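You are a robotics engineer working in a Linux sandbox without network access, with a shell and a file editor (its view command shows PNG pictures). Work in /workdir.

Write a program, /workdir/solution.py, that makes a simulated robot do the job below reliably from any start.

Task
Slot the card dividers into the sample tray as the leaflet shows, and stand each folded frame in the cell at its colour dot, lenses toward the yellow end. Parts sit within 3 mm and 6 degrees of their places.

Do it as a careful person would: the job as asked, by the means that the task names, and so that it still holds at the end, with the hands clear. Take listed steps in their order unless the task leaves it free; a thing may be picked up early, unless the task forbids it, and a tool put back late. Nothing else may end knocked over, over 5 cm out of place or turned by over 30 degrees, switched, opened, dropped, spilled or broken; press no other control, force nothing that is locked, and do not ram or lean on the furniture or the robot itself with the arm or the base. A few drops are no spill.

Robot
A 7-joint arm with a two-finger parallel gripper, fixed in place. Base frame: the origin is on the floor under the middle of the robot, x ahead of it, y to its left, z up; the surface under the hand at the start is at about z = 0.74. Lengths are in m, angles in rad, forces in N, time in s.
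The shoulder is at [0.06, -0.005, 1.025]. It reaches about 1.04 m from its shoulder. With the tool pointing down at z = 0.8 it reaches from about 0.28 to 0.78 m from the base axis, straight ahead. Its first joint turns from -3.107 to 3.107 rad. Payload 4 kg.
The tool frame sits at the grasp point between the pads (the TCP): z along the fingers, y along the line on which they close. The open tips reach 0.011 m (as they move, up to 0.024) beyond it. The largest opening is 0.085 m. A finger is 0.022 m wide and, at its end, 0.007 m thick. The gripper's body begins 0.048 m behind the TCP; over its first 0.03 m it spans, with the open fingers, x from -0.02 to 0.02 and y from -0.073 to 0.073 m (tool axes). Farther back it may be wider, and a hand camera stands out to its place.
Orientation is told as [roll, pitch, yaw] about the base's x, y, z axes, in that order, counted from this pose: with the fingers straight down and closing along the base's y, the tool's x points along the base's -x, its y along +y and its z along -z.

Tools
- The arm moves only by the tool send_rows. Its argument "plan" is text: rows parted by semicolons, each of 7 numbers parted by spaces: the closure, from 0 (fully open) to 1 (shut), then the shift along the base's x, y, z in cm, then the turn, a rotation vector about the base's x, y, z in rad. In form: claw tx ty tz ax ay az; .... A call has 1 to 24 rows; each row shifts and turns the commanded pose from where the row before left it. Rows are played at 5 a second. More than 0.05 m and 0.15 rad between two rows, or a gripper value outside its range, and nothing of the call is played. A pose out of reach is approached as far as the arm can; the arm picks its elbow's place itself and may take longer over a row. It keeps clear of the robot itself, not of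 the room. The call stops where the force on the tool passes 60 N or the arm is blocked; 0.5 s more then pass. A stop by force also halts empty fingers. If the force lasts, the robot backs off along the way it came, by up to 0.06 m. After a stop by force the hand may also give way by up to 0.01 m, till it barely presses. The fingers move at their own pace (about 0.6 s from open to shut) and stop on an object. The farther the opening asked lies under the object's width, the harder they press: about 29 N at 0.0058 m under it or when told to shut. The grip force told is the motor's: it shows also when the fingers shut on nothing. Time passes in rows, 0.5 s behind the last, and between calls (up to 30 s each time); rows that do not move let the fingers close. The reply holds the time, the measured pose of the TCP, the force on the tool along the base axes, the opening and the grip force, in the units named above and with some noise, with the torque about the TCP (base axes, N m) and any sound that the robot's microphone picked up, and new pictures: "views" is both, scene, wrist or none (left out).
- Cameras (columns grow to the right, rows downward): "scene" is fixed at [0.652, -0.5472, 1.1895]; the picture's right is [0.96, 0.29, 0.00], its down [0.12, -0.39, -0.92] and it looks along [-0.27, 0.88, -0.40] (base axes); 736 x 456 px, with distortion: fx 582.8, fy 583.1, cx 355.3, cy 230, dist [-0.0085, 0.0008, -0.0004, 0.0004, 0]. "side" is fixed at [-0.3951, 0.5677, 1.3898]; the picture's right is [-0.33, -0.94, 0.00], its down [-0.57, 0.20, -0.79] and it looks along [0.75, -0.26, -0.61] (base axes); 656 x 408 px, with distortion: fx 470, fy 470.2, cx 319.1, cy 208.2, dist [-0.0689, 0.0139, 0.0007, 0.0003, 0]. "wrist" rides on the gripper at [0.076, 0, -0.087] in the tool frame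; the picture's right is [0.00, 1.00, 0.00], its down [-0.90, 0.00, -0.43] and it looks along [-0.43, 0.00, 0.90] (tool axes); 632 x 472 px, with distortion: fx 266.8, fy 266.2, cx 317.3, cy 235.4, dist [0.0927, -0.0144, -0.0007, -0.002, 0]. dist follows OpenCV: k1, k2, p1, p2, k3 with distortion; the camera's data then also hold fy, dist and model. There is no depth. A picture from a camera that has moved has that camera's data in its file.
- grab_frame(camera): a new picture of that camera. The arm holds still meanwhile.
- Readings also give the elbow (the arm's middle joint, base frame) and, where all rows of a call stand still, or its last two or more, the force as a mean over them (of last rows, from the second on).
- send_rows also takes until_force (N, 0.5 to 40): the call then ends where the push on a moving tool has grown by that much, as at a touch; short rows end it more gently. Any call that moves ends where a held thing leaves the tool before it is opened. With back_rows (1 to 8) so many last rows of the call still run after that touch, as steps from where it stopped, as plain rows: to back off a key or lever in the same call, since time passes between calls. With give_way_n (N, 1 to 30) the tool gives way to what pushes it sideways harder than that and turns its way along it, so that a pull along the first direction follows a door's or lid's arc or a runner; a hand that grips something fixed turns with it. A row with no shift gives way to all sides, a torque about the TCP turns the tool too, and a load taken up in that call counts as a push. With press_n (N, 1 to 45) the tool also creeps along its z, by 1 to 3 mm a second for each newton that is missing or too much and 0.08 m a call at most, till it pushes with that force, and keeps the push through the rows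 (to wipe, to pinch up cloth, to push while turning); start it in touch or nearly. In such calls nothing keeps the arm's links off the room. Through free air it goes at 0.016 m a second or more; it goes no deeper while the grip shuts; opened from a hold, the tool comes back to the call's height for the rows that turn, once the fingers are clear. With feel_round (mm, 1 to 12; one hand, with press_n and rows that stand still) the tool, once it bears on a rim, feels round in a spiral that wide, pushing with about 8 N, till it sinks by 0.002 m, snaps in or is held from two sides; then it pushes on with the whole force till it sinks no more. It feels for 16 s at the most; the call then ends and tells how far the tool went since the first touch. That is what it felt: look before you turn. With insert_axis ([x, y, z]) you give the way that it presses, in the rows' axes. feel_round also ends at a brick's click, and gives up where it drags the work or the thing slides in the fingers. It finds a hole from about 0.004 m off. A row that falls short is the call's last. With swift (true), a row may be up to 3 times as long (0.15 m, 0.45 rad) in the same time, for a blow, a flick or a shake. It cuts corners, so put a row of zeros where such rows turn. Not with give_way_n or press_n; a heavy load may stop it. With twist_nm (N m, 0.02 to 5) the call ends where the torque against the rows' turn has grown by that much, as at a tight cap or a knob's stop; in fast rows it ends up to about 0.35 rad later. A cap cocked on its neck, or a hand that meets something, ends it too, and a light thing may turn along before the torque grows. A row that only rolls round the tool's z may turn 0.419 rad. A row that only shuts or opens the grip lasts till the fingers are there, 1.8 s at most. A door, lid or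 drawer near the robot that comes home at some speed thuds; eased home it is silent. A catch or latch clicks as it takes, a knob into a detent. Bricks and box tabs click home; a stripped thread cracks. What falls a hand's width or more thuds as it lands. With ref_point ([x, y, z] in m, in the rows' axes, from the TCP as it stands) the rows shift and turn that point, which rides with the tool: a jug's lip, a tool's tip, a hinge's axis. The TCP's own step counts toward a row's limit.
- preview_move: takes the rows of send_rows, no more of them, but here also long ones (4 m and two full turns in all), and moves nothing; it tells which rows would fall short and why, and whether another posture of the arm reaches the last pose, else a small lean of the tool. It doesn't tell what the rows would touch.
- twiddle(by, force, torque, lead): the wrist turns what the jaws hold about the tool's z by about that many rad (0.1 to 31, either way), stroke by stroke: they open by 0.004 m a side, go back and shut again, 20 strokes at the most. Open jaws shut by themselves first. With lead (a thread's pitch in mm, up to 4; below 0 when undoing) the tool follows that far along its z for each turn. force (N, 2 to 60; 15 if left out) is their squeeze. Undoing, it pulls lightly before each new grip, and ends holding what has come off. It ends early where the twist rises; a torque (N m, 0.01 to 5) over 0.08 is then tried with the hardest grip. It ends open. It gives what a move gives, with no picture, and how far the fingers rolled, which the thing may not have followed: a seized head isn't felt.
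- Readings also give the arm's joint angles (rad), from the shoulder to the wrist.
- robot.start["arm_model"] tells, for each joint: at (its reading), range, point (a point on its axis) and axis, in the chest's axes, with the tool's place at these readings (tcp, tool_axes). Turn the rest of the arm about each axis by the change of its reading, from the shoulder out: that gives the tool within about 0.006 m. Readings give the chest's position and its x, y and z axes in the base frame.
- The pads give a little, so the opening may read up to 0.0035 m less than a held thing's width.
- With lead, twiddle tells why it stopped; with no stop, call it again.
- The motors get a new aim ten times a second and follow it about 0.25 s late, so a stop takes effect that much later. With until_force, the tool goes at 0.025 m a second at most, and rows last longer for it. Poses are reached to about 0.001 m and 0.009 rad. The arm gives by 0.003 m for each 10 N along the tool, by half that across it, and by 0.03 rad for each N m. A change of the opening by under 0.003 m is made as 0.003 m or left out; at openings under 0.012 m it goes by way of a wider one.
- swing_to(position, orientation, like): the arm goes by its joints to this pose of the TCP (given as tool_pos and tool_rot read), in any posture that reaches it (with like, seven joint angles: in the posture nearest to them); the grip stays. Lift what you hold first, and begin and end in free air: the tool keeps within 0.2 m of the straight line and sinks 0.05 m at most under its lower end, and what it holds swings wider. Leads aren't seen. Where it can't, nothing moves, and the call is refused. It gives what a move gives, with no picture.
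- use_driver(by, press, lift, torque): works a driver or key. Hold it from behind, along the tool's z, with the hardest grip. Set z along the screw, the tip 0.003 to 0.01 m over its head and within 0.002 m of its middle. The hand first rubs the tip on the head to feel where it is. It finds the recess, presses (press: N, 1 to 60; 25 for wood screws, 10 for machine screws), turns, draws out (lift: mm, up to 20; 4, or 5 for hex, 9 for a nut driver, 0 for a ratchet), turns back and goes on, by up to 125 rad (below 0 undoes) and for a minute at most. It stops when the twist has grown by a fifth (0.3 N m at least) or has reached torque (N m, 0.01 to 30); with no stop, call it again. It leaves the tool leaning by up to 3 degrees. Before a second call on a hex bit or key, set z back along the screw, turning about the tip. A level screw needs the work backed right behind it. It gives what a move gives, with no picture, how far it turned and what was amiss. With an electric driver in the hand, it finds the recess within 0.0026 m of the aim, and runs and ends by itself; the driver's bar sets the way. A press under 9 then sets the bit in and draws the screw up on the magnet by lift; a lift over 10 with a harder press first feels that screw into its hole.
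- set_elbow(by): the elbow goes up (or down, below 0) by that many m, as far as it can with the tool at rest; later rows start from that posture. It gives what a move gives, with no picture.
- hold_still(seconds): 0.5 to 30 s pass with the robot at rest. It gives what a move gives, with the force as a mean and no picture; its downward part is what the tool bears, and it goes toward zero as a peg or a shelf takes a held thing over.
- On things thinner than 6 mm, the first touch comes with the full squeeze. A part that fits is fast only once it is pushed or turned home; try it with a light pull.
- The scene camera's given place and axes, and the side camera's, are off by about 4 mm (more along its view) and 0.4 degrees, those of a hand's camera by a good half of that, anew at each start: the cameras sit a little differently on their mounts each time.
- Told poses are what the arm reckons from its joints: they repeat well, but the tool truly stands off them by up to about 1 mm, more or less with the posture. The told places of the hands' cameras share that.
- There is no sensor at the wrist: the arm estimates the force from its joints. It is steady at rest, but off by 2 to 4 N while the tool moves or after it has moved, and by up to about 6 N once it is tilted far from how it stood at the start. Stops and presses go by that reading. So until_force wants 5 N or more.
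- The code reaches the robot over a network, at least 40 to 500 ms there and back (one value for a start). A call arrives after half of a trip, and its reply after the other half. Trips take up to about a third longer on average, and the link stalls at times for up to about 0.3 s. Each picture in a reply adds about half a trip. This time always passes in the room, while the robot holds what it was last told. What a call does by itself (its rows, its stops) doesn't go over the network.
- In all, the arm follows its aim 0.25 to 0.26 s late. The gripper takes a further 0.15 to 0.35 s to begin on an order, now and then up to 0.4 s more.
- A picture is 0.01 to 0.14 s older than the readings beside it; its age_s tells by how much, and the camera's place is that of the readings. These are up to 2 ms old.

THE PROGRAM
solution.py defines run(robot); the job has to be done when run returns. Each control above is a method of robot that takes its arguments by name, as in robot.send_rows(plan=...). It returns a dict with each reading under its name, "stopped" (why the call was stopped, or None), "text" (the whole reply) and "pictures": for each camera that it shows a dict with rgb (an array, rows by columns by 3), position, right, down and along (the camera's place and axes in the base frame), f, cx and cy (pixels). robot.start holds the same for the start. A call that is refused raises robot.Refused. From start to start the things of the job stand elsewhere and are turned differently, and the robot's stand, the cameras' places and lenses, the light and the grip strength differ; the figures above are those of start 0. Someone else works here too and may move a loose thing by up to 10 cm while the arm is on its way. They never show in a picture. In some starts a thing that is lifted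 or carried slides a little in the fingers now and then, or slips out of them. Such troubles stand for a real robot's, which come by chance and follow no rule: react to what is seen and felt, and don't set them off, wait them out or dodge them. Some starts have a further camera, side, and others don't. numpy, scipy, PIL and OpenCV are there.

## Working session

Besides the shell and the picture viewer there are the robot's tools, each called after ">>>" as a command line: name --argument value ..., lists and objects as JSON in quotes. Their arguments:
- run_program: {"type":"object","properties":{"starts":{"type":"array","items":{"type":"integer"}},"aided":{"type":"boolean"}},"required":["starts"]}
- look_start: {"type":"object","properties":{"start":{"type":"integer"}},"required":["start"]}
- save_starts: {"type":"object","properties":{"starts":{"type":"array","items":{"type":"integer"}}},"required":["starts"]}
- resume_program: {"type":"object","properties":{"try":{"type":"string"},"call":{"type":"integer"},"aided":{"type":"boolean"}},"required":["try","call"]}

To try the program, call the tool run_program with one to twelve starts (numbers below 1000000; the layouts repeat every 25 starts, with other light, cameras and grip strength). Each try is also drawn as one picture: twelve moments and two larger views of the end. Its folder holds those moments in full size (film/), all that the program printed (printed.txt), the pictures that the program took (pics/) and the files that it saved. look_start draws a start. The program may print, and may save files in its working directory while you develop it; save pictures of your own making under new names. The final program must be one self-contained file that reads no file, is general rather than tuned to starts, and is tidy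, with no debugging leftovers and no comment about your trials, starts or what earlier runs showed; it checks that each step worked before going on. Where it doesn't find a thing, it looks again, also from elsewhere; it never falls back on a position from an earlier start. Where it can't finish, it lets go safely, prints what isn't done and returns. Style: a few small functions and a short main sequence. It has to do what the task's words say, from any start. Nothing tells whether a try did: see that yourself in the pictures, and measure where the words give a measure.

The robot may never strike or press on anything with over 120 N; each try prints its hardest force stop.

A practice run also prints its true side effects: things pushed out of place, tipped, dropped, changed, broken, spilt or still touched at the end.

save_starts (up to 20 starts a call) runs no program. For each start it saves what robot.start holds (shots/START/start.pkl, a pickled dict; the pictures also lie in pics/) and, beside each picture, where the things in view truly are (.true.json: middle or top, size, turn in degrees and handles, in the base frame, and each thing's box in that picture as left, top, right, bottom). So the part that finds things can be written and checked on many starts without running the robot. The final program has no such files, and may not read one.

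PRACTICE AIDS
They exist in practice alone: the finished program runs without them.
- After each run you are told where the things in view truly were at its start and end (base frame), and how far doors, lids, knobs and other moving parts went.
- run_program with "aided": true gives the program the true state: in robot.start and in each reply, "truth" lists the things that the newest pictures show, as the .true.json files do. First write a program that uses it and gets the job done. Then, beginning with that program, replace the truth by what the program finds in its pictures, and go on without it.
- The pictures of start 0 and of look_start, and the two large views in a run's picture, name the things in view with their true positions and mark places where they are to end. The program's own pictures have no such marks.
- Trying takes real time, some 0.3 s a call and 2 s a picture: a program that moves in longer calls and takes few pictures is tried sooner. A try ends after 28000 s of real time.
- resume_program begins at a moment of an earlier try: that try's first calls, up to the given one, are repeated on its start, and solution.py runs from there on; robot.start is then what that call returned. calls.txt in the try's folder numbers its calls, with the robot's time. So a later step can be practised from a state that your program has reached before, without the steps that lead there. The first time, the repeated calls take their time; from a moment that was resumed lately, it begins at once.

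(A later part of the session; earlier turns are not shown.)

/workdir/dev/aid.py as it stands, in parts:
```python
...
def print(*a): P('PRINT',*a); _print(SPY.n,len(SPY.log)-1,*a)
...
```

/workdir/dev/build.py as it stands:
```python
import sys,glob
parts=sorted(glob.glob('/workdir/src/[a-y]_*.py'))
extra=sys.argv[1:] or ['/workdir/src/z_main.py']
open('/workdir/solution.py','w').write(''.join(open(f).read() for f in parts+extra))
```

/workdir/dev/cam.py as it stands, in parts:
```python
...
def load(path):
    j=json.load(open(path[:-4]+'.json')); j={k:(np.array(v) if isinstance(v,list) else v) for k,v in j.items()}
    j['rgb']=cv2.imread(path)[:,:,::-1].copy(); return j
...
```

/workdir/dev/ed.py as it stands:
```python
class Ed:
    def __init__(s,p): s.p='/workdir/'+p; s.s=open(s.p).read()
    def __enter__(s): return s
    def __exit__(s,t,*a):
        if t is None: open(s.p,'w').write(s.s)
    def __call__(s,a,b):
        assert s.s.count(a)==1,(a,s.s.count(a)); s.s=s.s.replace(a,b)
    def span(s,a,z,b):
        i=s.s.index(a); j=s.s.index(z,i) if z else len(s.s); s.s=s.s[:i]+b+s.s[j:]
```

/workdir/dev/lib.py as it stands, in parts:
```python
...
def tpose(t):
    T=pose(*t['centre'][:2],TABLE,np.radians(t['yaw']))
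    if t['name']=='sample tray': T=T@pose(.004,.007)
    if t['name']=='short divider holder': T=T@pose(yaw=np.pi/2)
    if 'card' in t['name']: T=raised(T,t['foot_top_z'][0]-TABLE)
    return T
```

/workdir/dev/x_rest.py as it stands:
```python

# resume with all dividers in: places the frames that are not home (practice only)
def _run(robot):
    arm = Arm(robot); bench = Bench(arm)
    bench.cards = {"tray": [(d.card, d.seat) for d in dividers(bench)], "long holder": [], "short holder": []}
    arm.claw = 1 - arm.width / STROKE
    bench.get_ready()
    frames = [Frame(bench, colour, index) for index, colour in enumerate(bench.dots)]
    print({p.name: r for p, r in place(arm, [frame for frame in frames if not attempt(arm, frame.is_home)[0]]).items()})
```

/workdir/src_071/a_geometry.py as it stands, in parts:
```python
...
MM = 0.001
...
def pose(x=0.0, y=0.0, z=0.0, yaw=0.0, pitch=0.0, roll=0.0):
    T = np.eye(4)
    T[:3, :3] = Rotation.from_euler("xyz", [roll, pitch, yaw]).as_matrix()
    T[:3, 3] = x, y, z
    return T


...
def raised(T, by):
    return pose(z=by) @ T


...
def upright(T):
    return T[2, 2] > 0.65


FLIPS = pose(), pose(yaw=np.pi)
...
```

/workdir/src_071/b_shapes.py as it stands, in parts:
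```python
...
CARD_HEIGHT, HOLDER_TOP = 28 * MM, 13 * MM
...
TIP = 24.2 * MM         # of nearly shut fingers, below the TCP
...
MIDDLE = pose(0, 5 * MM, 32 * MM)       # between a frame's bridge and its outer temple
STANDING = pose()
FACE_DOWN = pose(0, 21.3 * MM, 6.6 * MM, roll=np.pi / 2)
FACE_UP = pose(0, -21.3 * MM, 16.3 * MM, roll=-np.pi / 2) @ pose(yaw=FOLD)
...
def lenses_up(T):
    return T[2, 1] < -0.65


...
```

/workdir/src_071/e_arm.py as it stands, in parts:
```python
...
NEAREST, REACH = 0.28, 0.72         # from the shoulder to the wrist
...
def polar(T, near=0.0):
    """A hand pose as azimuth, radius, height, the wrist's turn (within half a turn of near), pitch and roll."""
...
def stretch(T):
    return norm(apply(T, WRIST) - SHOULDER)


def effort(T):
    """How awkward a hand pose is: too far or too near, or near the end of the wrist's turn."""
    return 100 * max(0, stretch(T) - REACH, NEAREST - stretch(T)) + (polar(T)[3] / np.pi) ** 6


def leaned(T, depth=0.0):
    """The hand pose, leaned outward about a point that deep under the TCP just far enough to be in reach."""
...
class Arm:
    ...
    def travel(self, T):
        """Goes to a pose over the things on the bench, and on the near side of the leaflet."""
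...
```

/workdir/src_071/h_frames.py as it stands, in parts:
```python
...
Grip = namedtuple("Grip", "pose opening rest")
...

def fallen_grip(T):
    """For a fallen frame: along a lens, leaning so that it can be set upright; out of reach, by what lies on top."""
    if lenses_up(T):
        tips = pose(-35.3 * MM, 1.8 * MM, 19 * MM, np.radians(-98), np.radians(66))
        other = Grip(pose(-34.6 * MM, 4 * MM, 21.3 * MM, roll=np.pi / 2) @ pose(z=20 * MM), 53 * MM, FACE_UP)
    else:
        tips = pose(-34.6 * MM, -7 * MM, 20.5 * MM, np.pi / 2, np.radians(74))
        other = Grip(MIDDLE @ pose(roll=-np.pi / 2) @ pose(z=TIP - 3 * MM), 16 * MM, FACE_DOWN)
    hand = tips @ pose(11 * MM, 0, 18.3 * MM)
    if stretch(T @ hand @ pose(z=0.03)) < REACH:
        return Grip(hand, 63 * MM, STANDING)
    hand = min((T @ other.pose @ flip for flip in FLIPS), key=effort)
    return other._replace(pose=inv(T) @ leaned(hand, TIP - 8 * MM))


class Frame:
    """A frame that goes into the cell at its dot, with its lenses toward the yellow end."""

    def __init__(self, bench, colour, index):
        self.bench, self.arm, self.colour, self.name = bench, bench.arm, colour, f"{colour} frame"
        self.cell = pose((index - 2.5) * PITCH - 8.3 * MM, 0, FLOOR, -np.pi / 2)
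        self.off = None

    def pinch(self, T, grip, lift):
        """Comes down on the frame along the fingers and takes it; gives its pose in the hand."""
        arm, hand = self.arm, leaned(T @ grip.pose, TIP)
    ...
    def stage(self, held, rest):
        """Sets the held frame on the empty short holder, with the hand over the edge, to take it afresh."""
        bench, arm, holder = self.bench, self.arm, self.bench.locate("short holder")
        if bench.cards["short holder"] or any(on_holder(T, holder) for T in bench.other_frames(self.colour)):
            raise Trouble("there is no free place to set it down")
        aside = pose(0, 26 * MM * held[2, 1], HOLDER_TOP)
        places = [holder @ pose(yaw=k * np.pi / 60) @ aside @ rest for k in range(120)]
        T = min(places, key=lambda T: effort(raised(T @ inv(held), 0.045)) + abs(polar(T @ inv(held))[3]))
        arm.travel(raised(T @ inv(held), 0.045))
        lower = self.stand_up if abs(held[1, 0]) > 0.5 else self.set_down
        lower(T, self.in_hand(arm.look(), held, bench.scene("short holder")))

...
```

View /workdir/v/m.jpg

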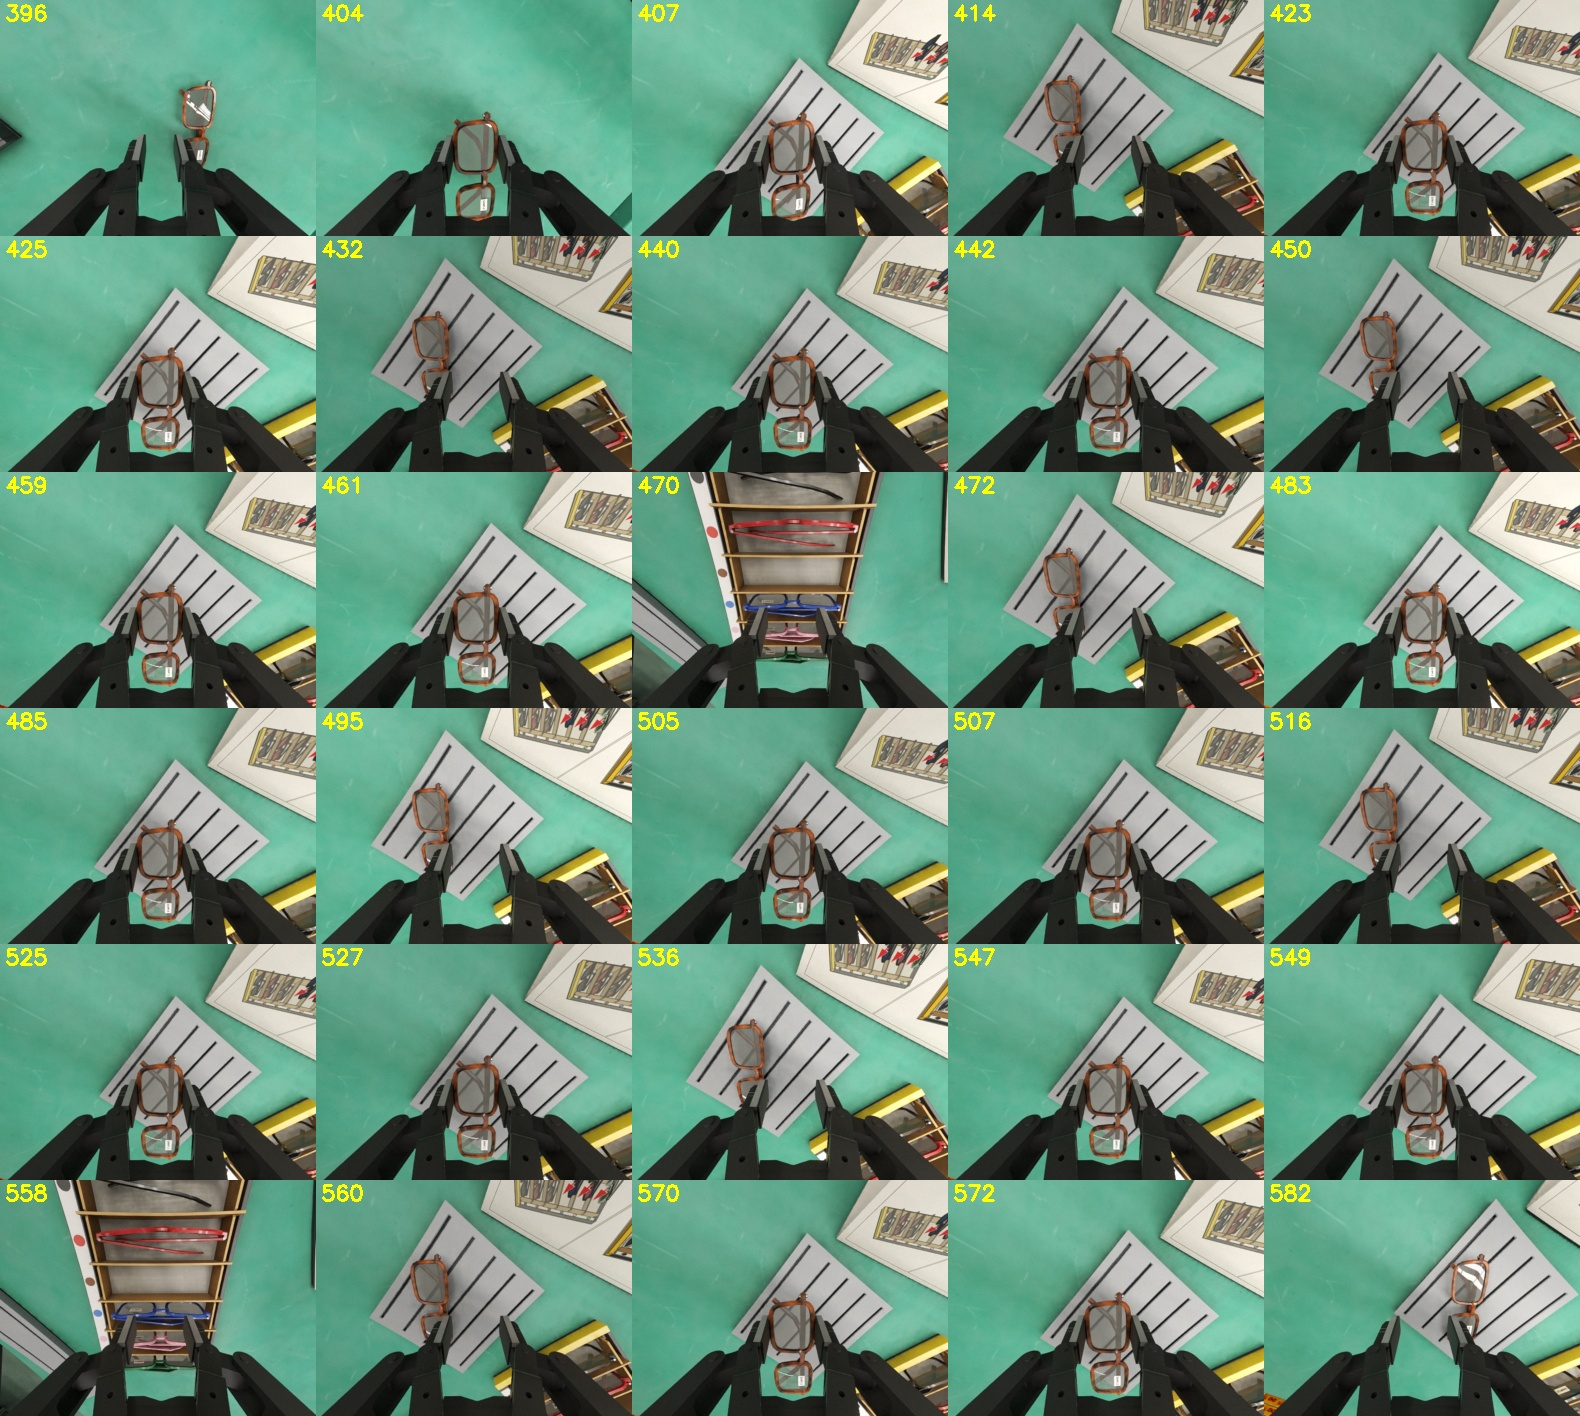

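```bash
cd /workdir/dev && python3 - <<'E'
from ed import Ed
with Ed('src/h_frames.py') as r:
    r.span('def fallen_grip(T):','\n\nclass Frame:','''def lens_grip(T):
    """For a fallen frame: along a lens, with the hand leaning so that it can set the frame upright."""
    x, y, z, yaw, pitch = (-35.3, 1.8, 19, -98, 66) if lenses_up(T) else (-34.6, -7, 20.5, 90, 74)
    tips = pose(x * MM, y * MM, z * MM, np.radians(yaw), np.radians(pitch))
    return Grip(tips @ pose(11 * MM, 0, 18.3 * MM), 63 * MM, STANDING)


def fallen_grip(T):
    """The lens grip, or where that is out of reach, a grip on what lies on top, to bring the frame nearer."""
    if stretch(T @ lens_grip(T).pose @ pose(z=0.03)) < REACH:
        return lens_grip(T)
    if lenses_up(T):
        grip = Grip(pose(-34.6 * MM, 4 * MM, 21.3 * MM, roll=np.pi / 2) @ pose(z=20 * MM), 53 * MM, FACE_UP)
    else:
        grip = Grip(MIDDLE @ pose(roll=-np.pi / 2) @ pose(z=TIP - 3 * MM), 16 * MM, FACE_DOWN)
    hand = min((T @ grip.pose @ flip for flip in FLIPS), key=effort)
    return grip._replace(pose=inv(T) @ leaned(hand, TIP - 8 * MM))


def staging_place(holder, held, rest):
    """Where on the short holder a held frame is easy to set down, and then to take by a lens if it still lies."""
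    def cost(T):
        next_reach = 0 if upright(T) else max(stretch(T @ lens_grip(T).pose), REACH - 0.04)
        return effort(raised(T @ inv(held), 0.045)) + abs(polar(T @ inv(held))[3]) + 100 * next_reach

    aside = pose(0, 26 * MM * held[2, 1], HOLDER_TOP)       # keeps a level hand over the edge
    return min((holder @ pose(yaw=k * np.pi / 60) @ aside @ rest for k in range(120)), key=cost)
''')
    r.span("        aside = pose(0, 26 * MM * held[2, 1], HOLDER_TOP)\n        places","        arm.travel(raised(T @ inv(held), 0.045))","        T = staging_place(holder, held, rest)\n")
    r("Sets the held frame on the empty short holder, with the hand over the edge, to take it afresh.","Sets the held frame on the empty short holder, to take it afresh.")
E
cat > t_head.py <<'E'
from lib import *
LAY=pickle.load(open("layouts.pkl","rb"))
for s in sorted(LAY):
    holder=[tpose(t) for t in LAY[s] if t['name']=='short divider holder'][0]; out=''
    for rest,g in ((FACE_UP,pose(-34.6 * MM, 4 * MM, 21.3 * MM, roll=np.pi / 2) @ pose(z=20 * MM)),(FACE_DOWN,MIDDLE @ pose(roll=-np.pi / 2) @ pose(z=TIP - 3 * MM))):
        for flip in FLIPS:
            held=inv(g@flip); T=staging_place(holder,held,rest); H=T@inv(held); G=fallen_grip(T); N=T@G.pose
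            out+=' | put %4.0f e%.1f next %2.0f s%.2f %4.0f'%(np.degrees(polar(H)[3]),effort(H),G.opening*1000,stretch(N@pose(z=.03)),np.degrees(polar(N)[3]))
    print('%2d r%.2f'%(s,polar(holder)[1]),out)
E
python3 t_head.py
```

```text
 0 r0.61  | put   -1 e0.0 next 63 s0.66  -91 | put    1 e0.0 next 63 s0.59   92 | put    0 e0.0 next 63 s0.65   92 | put    0 e0.0 next 63 s0.58  -91
 1 r0.69  | put  -34 e0.0 next 63 s0.68 -124 | put    1 e0.0 next 63 s0.67   92 | put   51 e0.0 next 63 s0.68  140 | put    1 e0.0 next 63 s0.67  -91
 2 r0.65  | put  -11 e0.0 next 63 s0.68 -101 | put   -1 e0.0 next 63 s0.63   90 | put   10 e0.0 next 63 s0.68  101 | put   -1 e0.0 next 63 s0.62  -93
 3 r0.61  | put    1 e0.0 next 63 s0.66  -89 | put    0 e0.0 next 63 s0.59   91 | put   -1 e0.0 next 63 s0.65   91 | put   -1 e0.0 next 63 s0.58  -92
 4 r0.62  | put   -1 e0.0 next 63 s0.68  -91 | put    1 e0.0 next 63 s0.61   91 | put   -0 e0.0 next 63 s0.67   91 | put    0 e0.0 next 63 s0.60  -91
 5 r0.60  | put    0 e0.0 next 63 s0.65  -90 | put   -1 e0.0 next 63 s0.58   90 | put    1 e0.0 next 63 s0.64   93 | put    1 e0.0 next 63 s0.57  -90
 6 r0.55  | put    1 e0.0 next 63 s0.60  -90 | put    0 e0.0 next 63 s0.53   91 | put   -1 e0.0 next 63 s0.59   91 | put   -1 e0.0 next 63 s0.52  -93
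 7 r0.67  | put  -23 e0.0 next 63 s0.68 -113 | put   -1 e0.0 next 63 s0.66   89 | put   33 e0.0 next 63 s0.68  123 | put    1 e0.0 next 63 s0.65  -90
 9 r0.63  | put   -1 e0.0 next 63 s0.68  -92 | put    0 e0.0 next 63 s0.62   91 | put   -1 e0.0 next 63 s0.68   91 | put   -0 e0.0 next 63 s0.61  -92
10 r0.61  | put   -1 e0.0 next 63 s0.66  -92 | put    1 e0.0 next 63 s0.60   91 | put   -0 e0.0 next 63 s0.66   91 | put   -0 e0.0 next 63 s0.59  -92
11 r0.60  | put   -0 e0.0 next 63 s0.65  -91 | put   -1 e0.0 next 63 s0.59   89 | put    1 e0.0 next 63 s0.64   92 | put    1 e0.0 next 63 s0.58  -91
12 r0.60  | put   -1 e0.0 next 63 s0.65  -91 | put    1 e0.0 next 63 s0.58   92 | put    0 e0.0 next 63 s0.64   92 | put    0 e0.0 next 63 s0.58  -92
14 r0.68  | put  -30 e0.0 next 63 s0.68 -120 | put   -1 e0.0 next 63 s0.67   90 | put   43 e0.0 next 63 s0.68  132 | put   -1 e0.0 next 63 s0.66  -93
15 r0.63  | put   -0 e0.0 next 63 s0.68  -91 | put    1 e0.0 next 63 s0.61   92 | put    0 e0.0 next 63 s0.68   92 | put    1 e0.0 next 63 s0.61  -91
16 r0.62  | put   -1 e0.0 next 63 s0.67  -91 | put    1 e0.0 next 63 s0.60   91 | put   -0 e0.0 next 63 s0.66   91 | put    0 e0.0 next 63 s0.60  -92
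17 r0.62  | put    1 e0.0 next 63 s0.68  -90 | put   -0 e0.0 next 63 s0.61   90 | put   -1 e0.0 next 63 s0.67   90 | put   -1 e0.0 next 63 s0.60  -93
18 r0.67  | put  -23 e0.0 next 63 s0.68 -114 | put    1 e0.0 next 63 s0.65   91 | put   30 e0.0 next 63 s0.68  120 | put    0 e0.0 next 63 s0.65  -91
22 r0.62  | put    1 e0.0 next 63 s0.67  -89 | put    0 e0.0 next 63 s0.60   91 | put   -1 e0.0 next 63 s0.66   91 | put   -1 e0.0 next 63 s0.59  -92
24 r0.72  | put  -47 e1.5 next 63 s0.68 -137 | put   12 e1.8 next 63 s0.68  102 | put   76 e1.7 next 63 s0.67  163 | put  -10 e0.5 next 63 s0.68 -102
```

```bash
cd /workdir && ls runs/071_start332/pics | grep wrist.png | cut -c1-3 | grep -n 372; grep grab_frame runs/071_start332/calls.txt | sed -n 83,86p; python3 dev/build.py src/z_main.py dev/aid.py dev/x_rest.py
```

```text
81:372
342 600.4 s grab_frame
344 602.2 s grab_frame
346 604.7 s grab_frame
348 606.6 s grab_frame
```

```bash
cd /workdir && grep grab_frame runs/071_start332/calls.txt | sed -n 78,83p
```

```text
326 568.1 s grab_frame
328 571.7 s grab_frame
335 582.9 s grab_frame
337 588.5 s grab_frame
340 597.9 s grab_frame
342 600.4 s grab_frame
```

>>> resume_program --try "071_start332" --call 335 --aided true

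```text
start 332: the program ran to its end; ended at 940 s after 164 calls; force stops 0; side effects: none; picture: runs/072_start332/film.png
truly, at the start (base frame, m): sample tray middle [0.416, 0.391, 0.75], turned -65.0 degrees; long card divider middle [0.26, 0.203, 0.758], turned -38.0 degrees; long card divider middle [0.284, 0.233, 0.758], turned -38.0 degrees; short card divider middle [0.194, 0.705, 0.758], turned 38.0 degrees; short card divider middle [0.216, 0.676, 0.758], turned 38.0 degrees; short card divider middle [0.238, 0.648, 0.758], turned 38.0 degrees; short card divider middle [0.26, 0.619, 0.758], turned 38.0 degrees; short card divider middle [0.282, 0.591, 0.758], turned 38.0 degrees; sample frame middle [0.731, 0.243, 0.761], turned -162.0 degrees; sample frame middle [0.434, 0.092, 0.761], turned -130.0 degrees; sample frame middle [0.81, 0.202, 0.761], turned -126.0 degrees; sample frame middle [0.61, 0.002, 0.761], turned -116.0 degrees; sample frame middle [0.543, 0.206, 0.761], turned 42.0 degrees; sample frame middle [0.501, 0.041, 0.761], turned -150.0 degrees; long divider holder middle [0.272, 0.218, 0.746], turned -38.0 degrees; steel test ball middle [0.106, 0.415, 0.752], turned -73.0 degrees
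truly, at the end (base frame, m): sample tray middle [0.417, 0.39, 0.75], turned -65.0 degrees; long card divider middle [0.491, 0.421, 0.758], turned -65.0 degrees; long card divider middle [0.356, 0.359, 0.758], turned -65.0 degrees; short card divider middle [0.465, 0.3, 0.758], turned 25.0 degrees; short card divider middle [0.444, 0.344, 0.758], turned 25.0 degrees; short card divider middle [0.424, 0.389, 0.758], turned 25.0 degrees; short card divider middle [0.403, 0.434, 0.758], turned 25.0 degrees; short card divider middle [0.382, 0.479, 0.758], turned 25.0 degrees; sample frame middle [0.37, 0.509, 0.765], turned -155.0 degrees; sample frame middle [0.39, 0.464, 0.765], turned -155.0 degrees; sample frame middle [0.41, 0.419, 0.765], turned -155.0 degrees; sample frame middle [0.431, 0.374, 0.765], turned -155.0 degrees; sample frame middle [0.452, 0.33, 0.765], turned -155.0 degrees; sample frame middle [0.472, 0.283, 0.765], turned -155.0 degrees; left temple middle [0.419, 0.407, 0.77], turned to 8.0 degrees (shut 8.0, open 90.0); right temple middle [0.409, 0.413, 0.77], turned to 0.3 degrees (shut 0.0, open 90.0)
truly, parts that move: left temple turns from 8 (shut) to 90 (open) degrees: 8 at the start, 8 to 8.2 on the way, 8 at the end; right temple turns from 0 (shut) to 90 (open) degrees: 0 at the start, 0 to 0.7 on the way, 0.3 at the end; right temple turns from 0 (shut) to 90 (open) degrees: 0 at the start, 0 to 0 on the way, 0 at the end; right temple turns from 0 (shut) to 90 (open) degrees: 0 at the start, 0 to 0 on the way, 0 at the end
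19 7 SEARCH get_ready/locate 5 ['brown']
25 10 SEARCH get_ready 5 ['brown']
49 19 STAGE brown frame
67 22 STAGE brown frame
96 32 SEARCH take/locate 4 []
110 35 STAGE brown frame
129 38 STAGE brown frame
164 44 {}
again ['brown frame'] dots True pics 45 calls 164 time 940.1
```

```bash
cd /workdir && grep -n "brown\|stand_up\|TROUBLE" runs/072_start332/log.txt | grep -v "SPOT\|is_home" | cut -c1-170 | head -50; python3 dev/build.py && awk 'length>120{print FILENAME": "FNR": "length}' solution.py; tail -3 solution.py
```

```text
2:19 7 PRINT SEARCH get_ready/locate 5 ['brown']
7:25 10 PRINT SEARCH get_ready 5 ['brown']
21:33 14 HOME brown frame False
34:39 17 MOVE brown frame
35:41 18 take brown 0.90 0.94 155 d [ 0.82 -0.71 -0.22 -0.48 -0.33 -0.26] true 2.8 16.5 22.1 yaw -7.7 tilt 90
39:49 19 take/in_hand brown 0.74 0.85 172 d [ 1.22 -0.23 -0.2   0.17 -0.32 -0.65] true 1.6 16.9 21.7 yaw -7.7 tilt 89
40:49 19 PRINT STAGE brown frame
41:52 20 stage/in_hand brown 0.70 0.76 155 d [-0.43 -1.86 -0.41 -4.17  0.34  1.74] true 2.3 19.4 24.0 yaw -9.8 tilt 93
44:59 21 take brown 0.73 0.80 204 d [-0.89  0.17 -0.12  0.82 -0.29  0.18] true 1.4 16.5 21.4 yaw -8.2 tilt 90
48:67 22 take/in_hand brown 0.74 0.72 261 d [-0.86  1.34  3.73 -0.1  -2.86  1.46] true 2.8 19.0 21.3 yaw -9.5 tilt 90
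49:67 22 PRINT STAGE brown frame
50:70 23 stage/in_hand brown 0.69 0.76 242 d [ 0.34  0.14 -0.32 -1.21 -0.23 -0.11] true 0.7 1.0 -0.1 yaw 0.1 tilt 1
51:72 23 stage/stand_up/touch/feel z 37.2 F [2.1, 0.5, 2.6] w 55.1 None 
52:73 23 stage/stand_up/touch z 32.9 F [2.2, 0.4, 2.5] w 55.1 None 
53:79 24 take brown 0.20 0.71 107 d [ -4.5  -11.62  -0.79   0.1   -0.17  26.46] true -9.6 -14.0 0.8 yaw -23.3 tilt 90
54:79 24 take brown 0.26 0.20 138 d [-7.51  2.7   0.77 -0.76  3.26 -0.47] true -0.6 -9.6 21.8 yaw 0.5 tilt 90
59:99 33 take/locate brown 0.30 0.43 129 d [ 23.24 -30.84  -2.84   0.43   0.71  57.98] true 2.3 -15.5 3.0 yaw -0.8 tilt 90
60:99 33 take/locate brown 0.29 0.26 147 d [ -51.93    7.23   77.78 -179.31   30.96  177.87] true -3.5 -13.0 24.3 yaw -1.8 tilt 90
61:99 33 take/locate brown 0.82 0.83 247 d [-48.31   4.27 -33.6    1.3   32.27  -0.02] true 2.5 17.5 21.6 yaw -6.7 tilt 90
62:101 34 take brown 0.79 0.81 202 d [-0.38  0.19  0.08 -0.55  0.74  0.3 ] true 2.9 15.7 20.8 yaw -8.3 tilt 90
66:110 35 take/in_hand brown 0.77 0.75 213 d [ 0.21 -0.63  0.27  0.38  0.89 -0.17] true 2.6 16.4 21.3 yaw -7.8 tilt 90
67:110 35 PRINT STAGE brown frame
68:112 36 stage/in_hand brown 0.70 0.71 191 d [ 0.11 -0.22 -0.03 -0.6  -0.21  0.05] true 2.5 16.7 20.0 yaw -7.8 tilt 90
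71:120 37 take brown 0.69 0.79 206 d [ 0.73  0.15  1.39  1.41 -0.22  0.15] true 2.8 16.3 19.6 yaw -8.1 tilt 90
75:129 38 take/in_hand brown 0.66 0.57 229 d [-0.51  0.33  1.11  0.37 -1.12  0.66] true 2.9 16.9 19.8 yaw -8.8 tilt 90
76:129 38 PRINT STAGE brown frame
77:132 39 stage/in_hand brown 0.73 0.66 253 d [ 0.37  0.15 -0.19 -1.06 -0.39 -0.22] true -0.1 1.7 -0.6 yaw 0.5 tilt 1
78:135 39 stage/stand_up/touch/feel z 35.0 F [3.3, -0.5, 1.9] w 58.3 None 
79:136 39 stage/stand_up/touch z 31.8 F [2.6, 0.0, 2.3] w 58.3 None 
83:142 40 HOME brown frame False
84:142 40 MOVE brown frame
85:144 41 take brown 0.86 0.89 339 d [ 0.55 -1.54  0.26 -0.09 -0.02  1.28] true 0.8 0.5 -0.3 yaw -0.1 tilt 0
89:153 42 take/in_hand brown 0.88 0.36 336 d [ 0.35 -0.67 -0.48 -1.   -0.02 -0.13] true 0.5 1.0 0.8 yaw -0.0 tilt 0
92:156 43 carry/in_hand brown 0.82 0.62 241 d [-1.96  1.21 -0.44  1.04 -1.25  3.59] true -1.1 0.7 0.6 yaw 0.5 tilt 1
98:164 44 HOME brown frame True
    attempt(arm, lambda: arm.lift(0.1))
    for part, reason in undone.items():
        print(f"Not done: {part.name}: {reason}.")
```

```bash
cd /workdir && python3 dev/build.py && wc -l solution.py && md5sum solution.py && ls && ls runs 2>/dev/null | tail -5; sed -n 1,40p dev/check.py; cat dev/ends.py; cat dev/t_story.py
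```

```text
1599 solution.py
b4bee749ba6baa8db04289e59bcefb44  solution.py
dev
pics
runs
shots
solution.py
src
src_021
src_038
src_054
src_071
start0
v
071_start338
071_start339
071_start340
071_start341
072_start332
import sys,numpy as np
# lines: start | tray x y yaw | 2 long x y yaw | 5 short | 6 frames   (mm, degrees)
for line in sys.stdin:
    if not line.strip(): continue
    n,*p=line.split('|'); tray,L,S,F=[np.array(q.split(),float).reshape(-1,3) for q in p]
    a=np.radians(tray[0,2]); R=np.array([[np.cos(a),-np.sin(a)],[np.sin(a),np.cos(a)]]); o=tray[0,:2]+R@[4,7]
    own=lambda P:(P[:,:2]-o)@R
    l=own(L); l=l[l[:,1].argsort()]-[[0,-74.3],[0,74.3]]
    s=own(S); s=s[s[:,0].argsort()]-[[(i-2)*49.7,0] for i in range(5)]
    f=own(F); f=f[f[:,0].argsort()]-[[(i-2.5)*49.7-8.5,0] for i in range(6)]
    w=lambda d,m:np.abs((d+m/2)%m-m/2).max()
    print(n,'long %.1f mm %d deg | short %.1f mm %d deg | frames %.1f mm %d deg'%(np.hypot(*l.T).max(),w(L[:,2]-tray[0,2],180),np.hypot(*s.T).max(),w(S[:,2]-tray[0,2]-90,180),np.hypot(*f.T).max(),w(F[:,2]-tray[0,2]+90,360)),'mean frame',f.mean(0).round(1))
import sys,glob,cv2,numpy as np
ims=[]
for d in sorted(glob.glob(f'/workdir/runs/{sys.argv[1]}_*')):
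    f=sorted(glob.glob(d+'/pics/*_wrist.png'))[-3]
    im=cv2.resize(cv2.imread(f),(474,354),interpolation=cv2.INTER_AREA); cv2.putText(im,d.split('start')[1],(5,22),0,.7,(0,255,255),2); ims.append(im)
while len(ims)%4: ims.append(ims[0]*0)
cv2.imwrite('/workdir/v/m.jpg',np.vstack([np.hstack(ims[i:i+4]) for i in range(0,len(ims),4)]))
# what a clean run did, from the poses of its pictures
from lib import *
for run in sorted(glob.glob('/workdir/runs/'+sys.argv[1]+'*')):
    fs=sorted(glob.glob(run+'/pics/*_wrist.json'))[1:]; z=[]
    for f in fs:
        p=json.load(open(f)); C_=np.eye(4); C_[:3,:3]=np.array([p['right'],p['down'],p['along']]).T; C_[:3,3]=p['position']
        z.append(((C_@inv(MOUNT))[2,3]-TABLE)/MM)
    z=np.array(z); n=[os.path.basename(f)[:3] for f in fs]
    finds=[n[i] for i in range(len(z)-2) if (abs(z[i:i+3]-170)<9).all()]
    surv=[n[i] for i in range(1,len(z)) if z[i]>310 and z[i-1]<310]
    print(run[-8:],len(z),'card searches at',finds,'high looks at',surv)
```

```bash
cd /workdir && cp solution.py dev/solution_073.py && rm -rf src_073 && cp -r src src_073 && python3 -c "import ast;ast.parse(open('solution.py').read());print('ok')" && grep -n "open(\|import \|print(" solution.py | head -40
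```

```text
ok
7:from collections import namedtuple
8:from contextlib import suppress
9:from itertools import compress, product
11:import cv2
12:import numpy as np
13:from numpy.linalg import inv, norm
14:from scipy.optimize import linear_sum_assignment
15:from scipy.spatial import cKDTree
16:from scipy.spatial.transform import Rotation
1589:        print("Not done: nothing is placed, as the tray was not made out.")
1599:        print(f"Not done: {part.name}: {reason}.")
```

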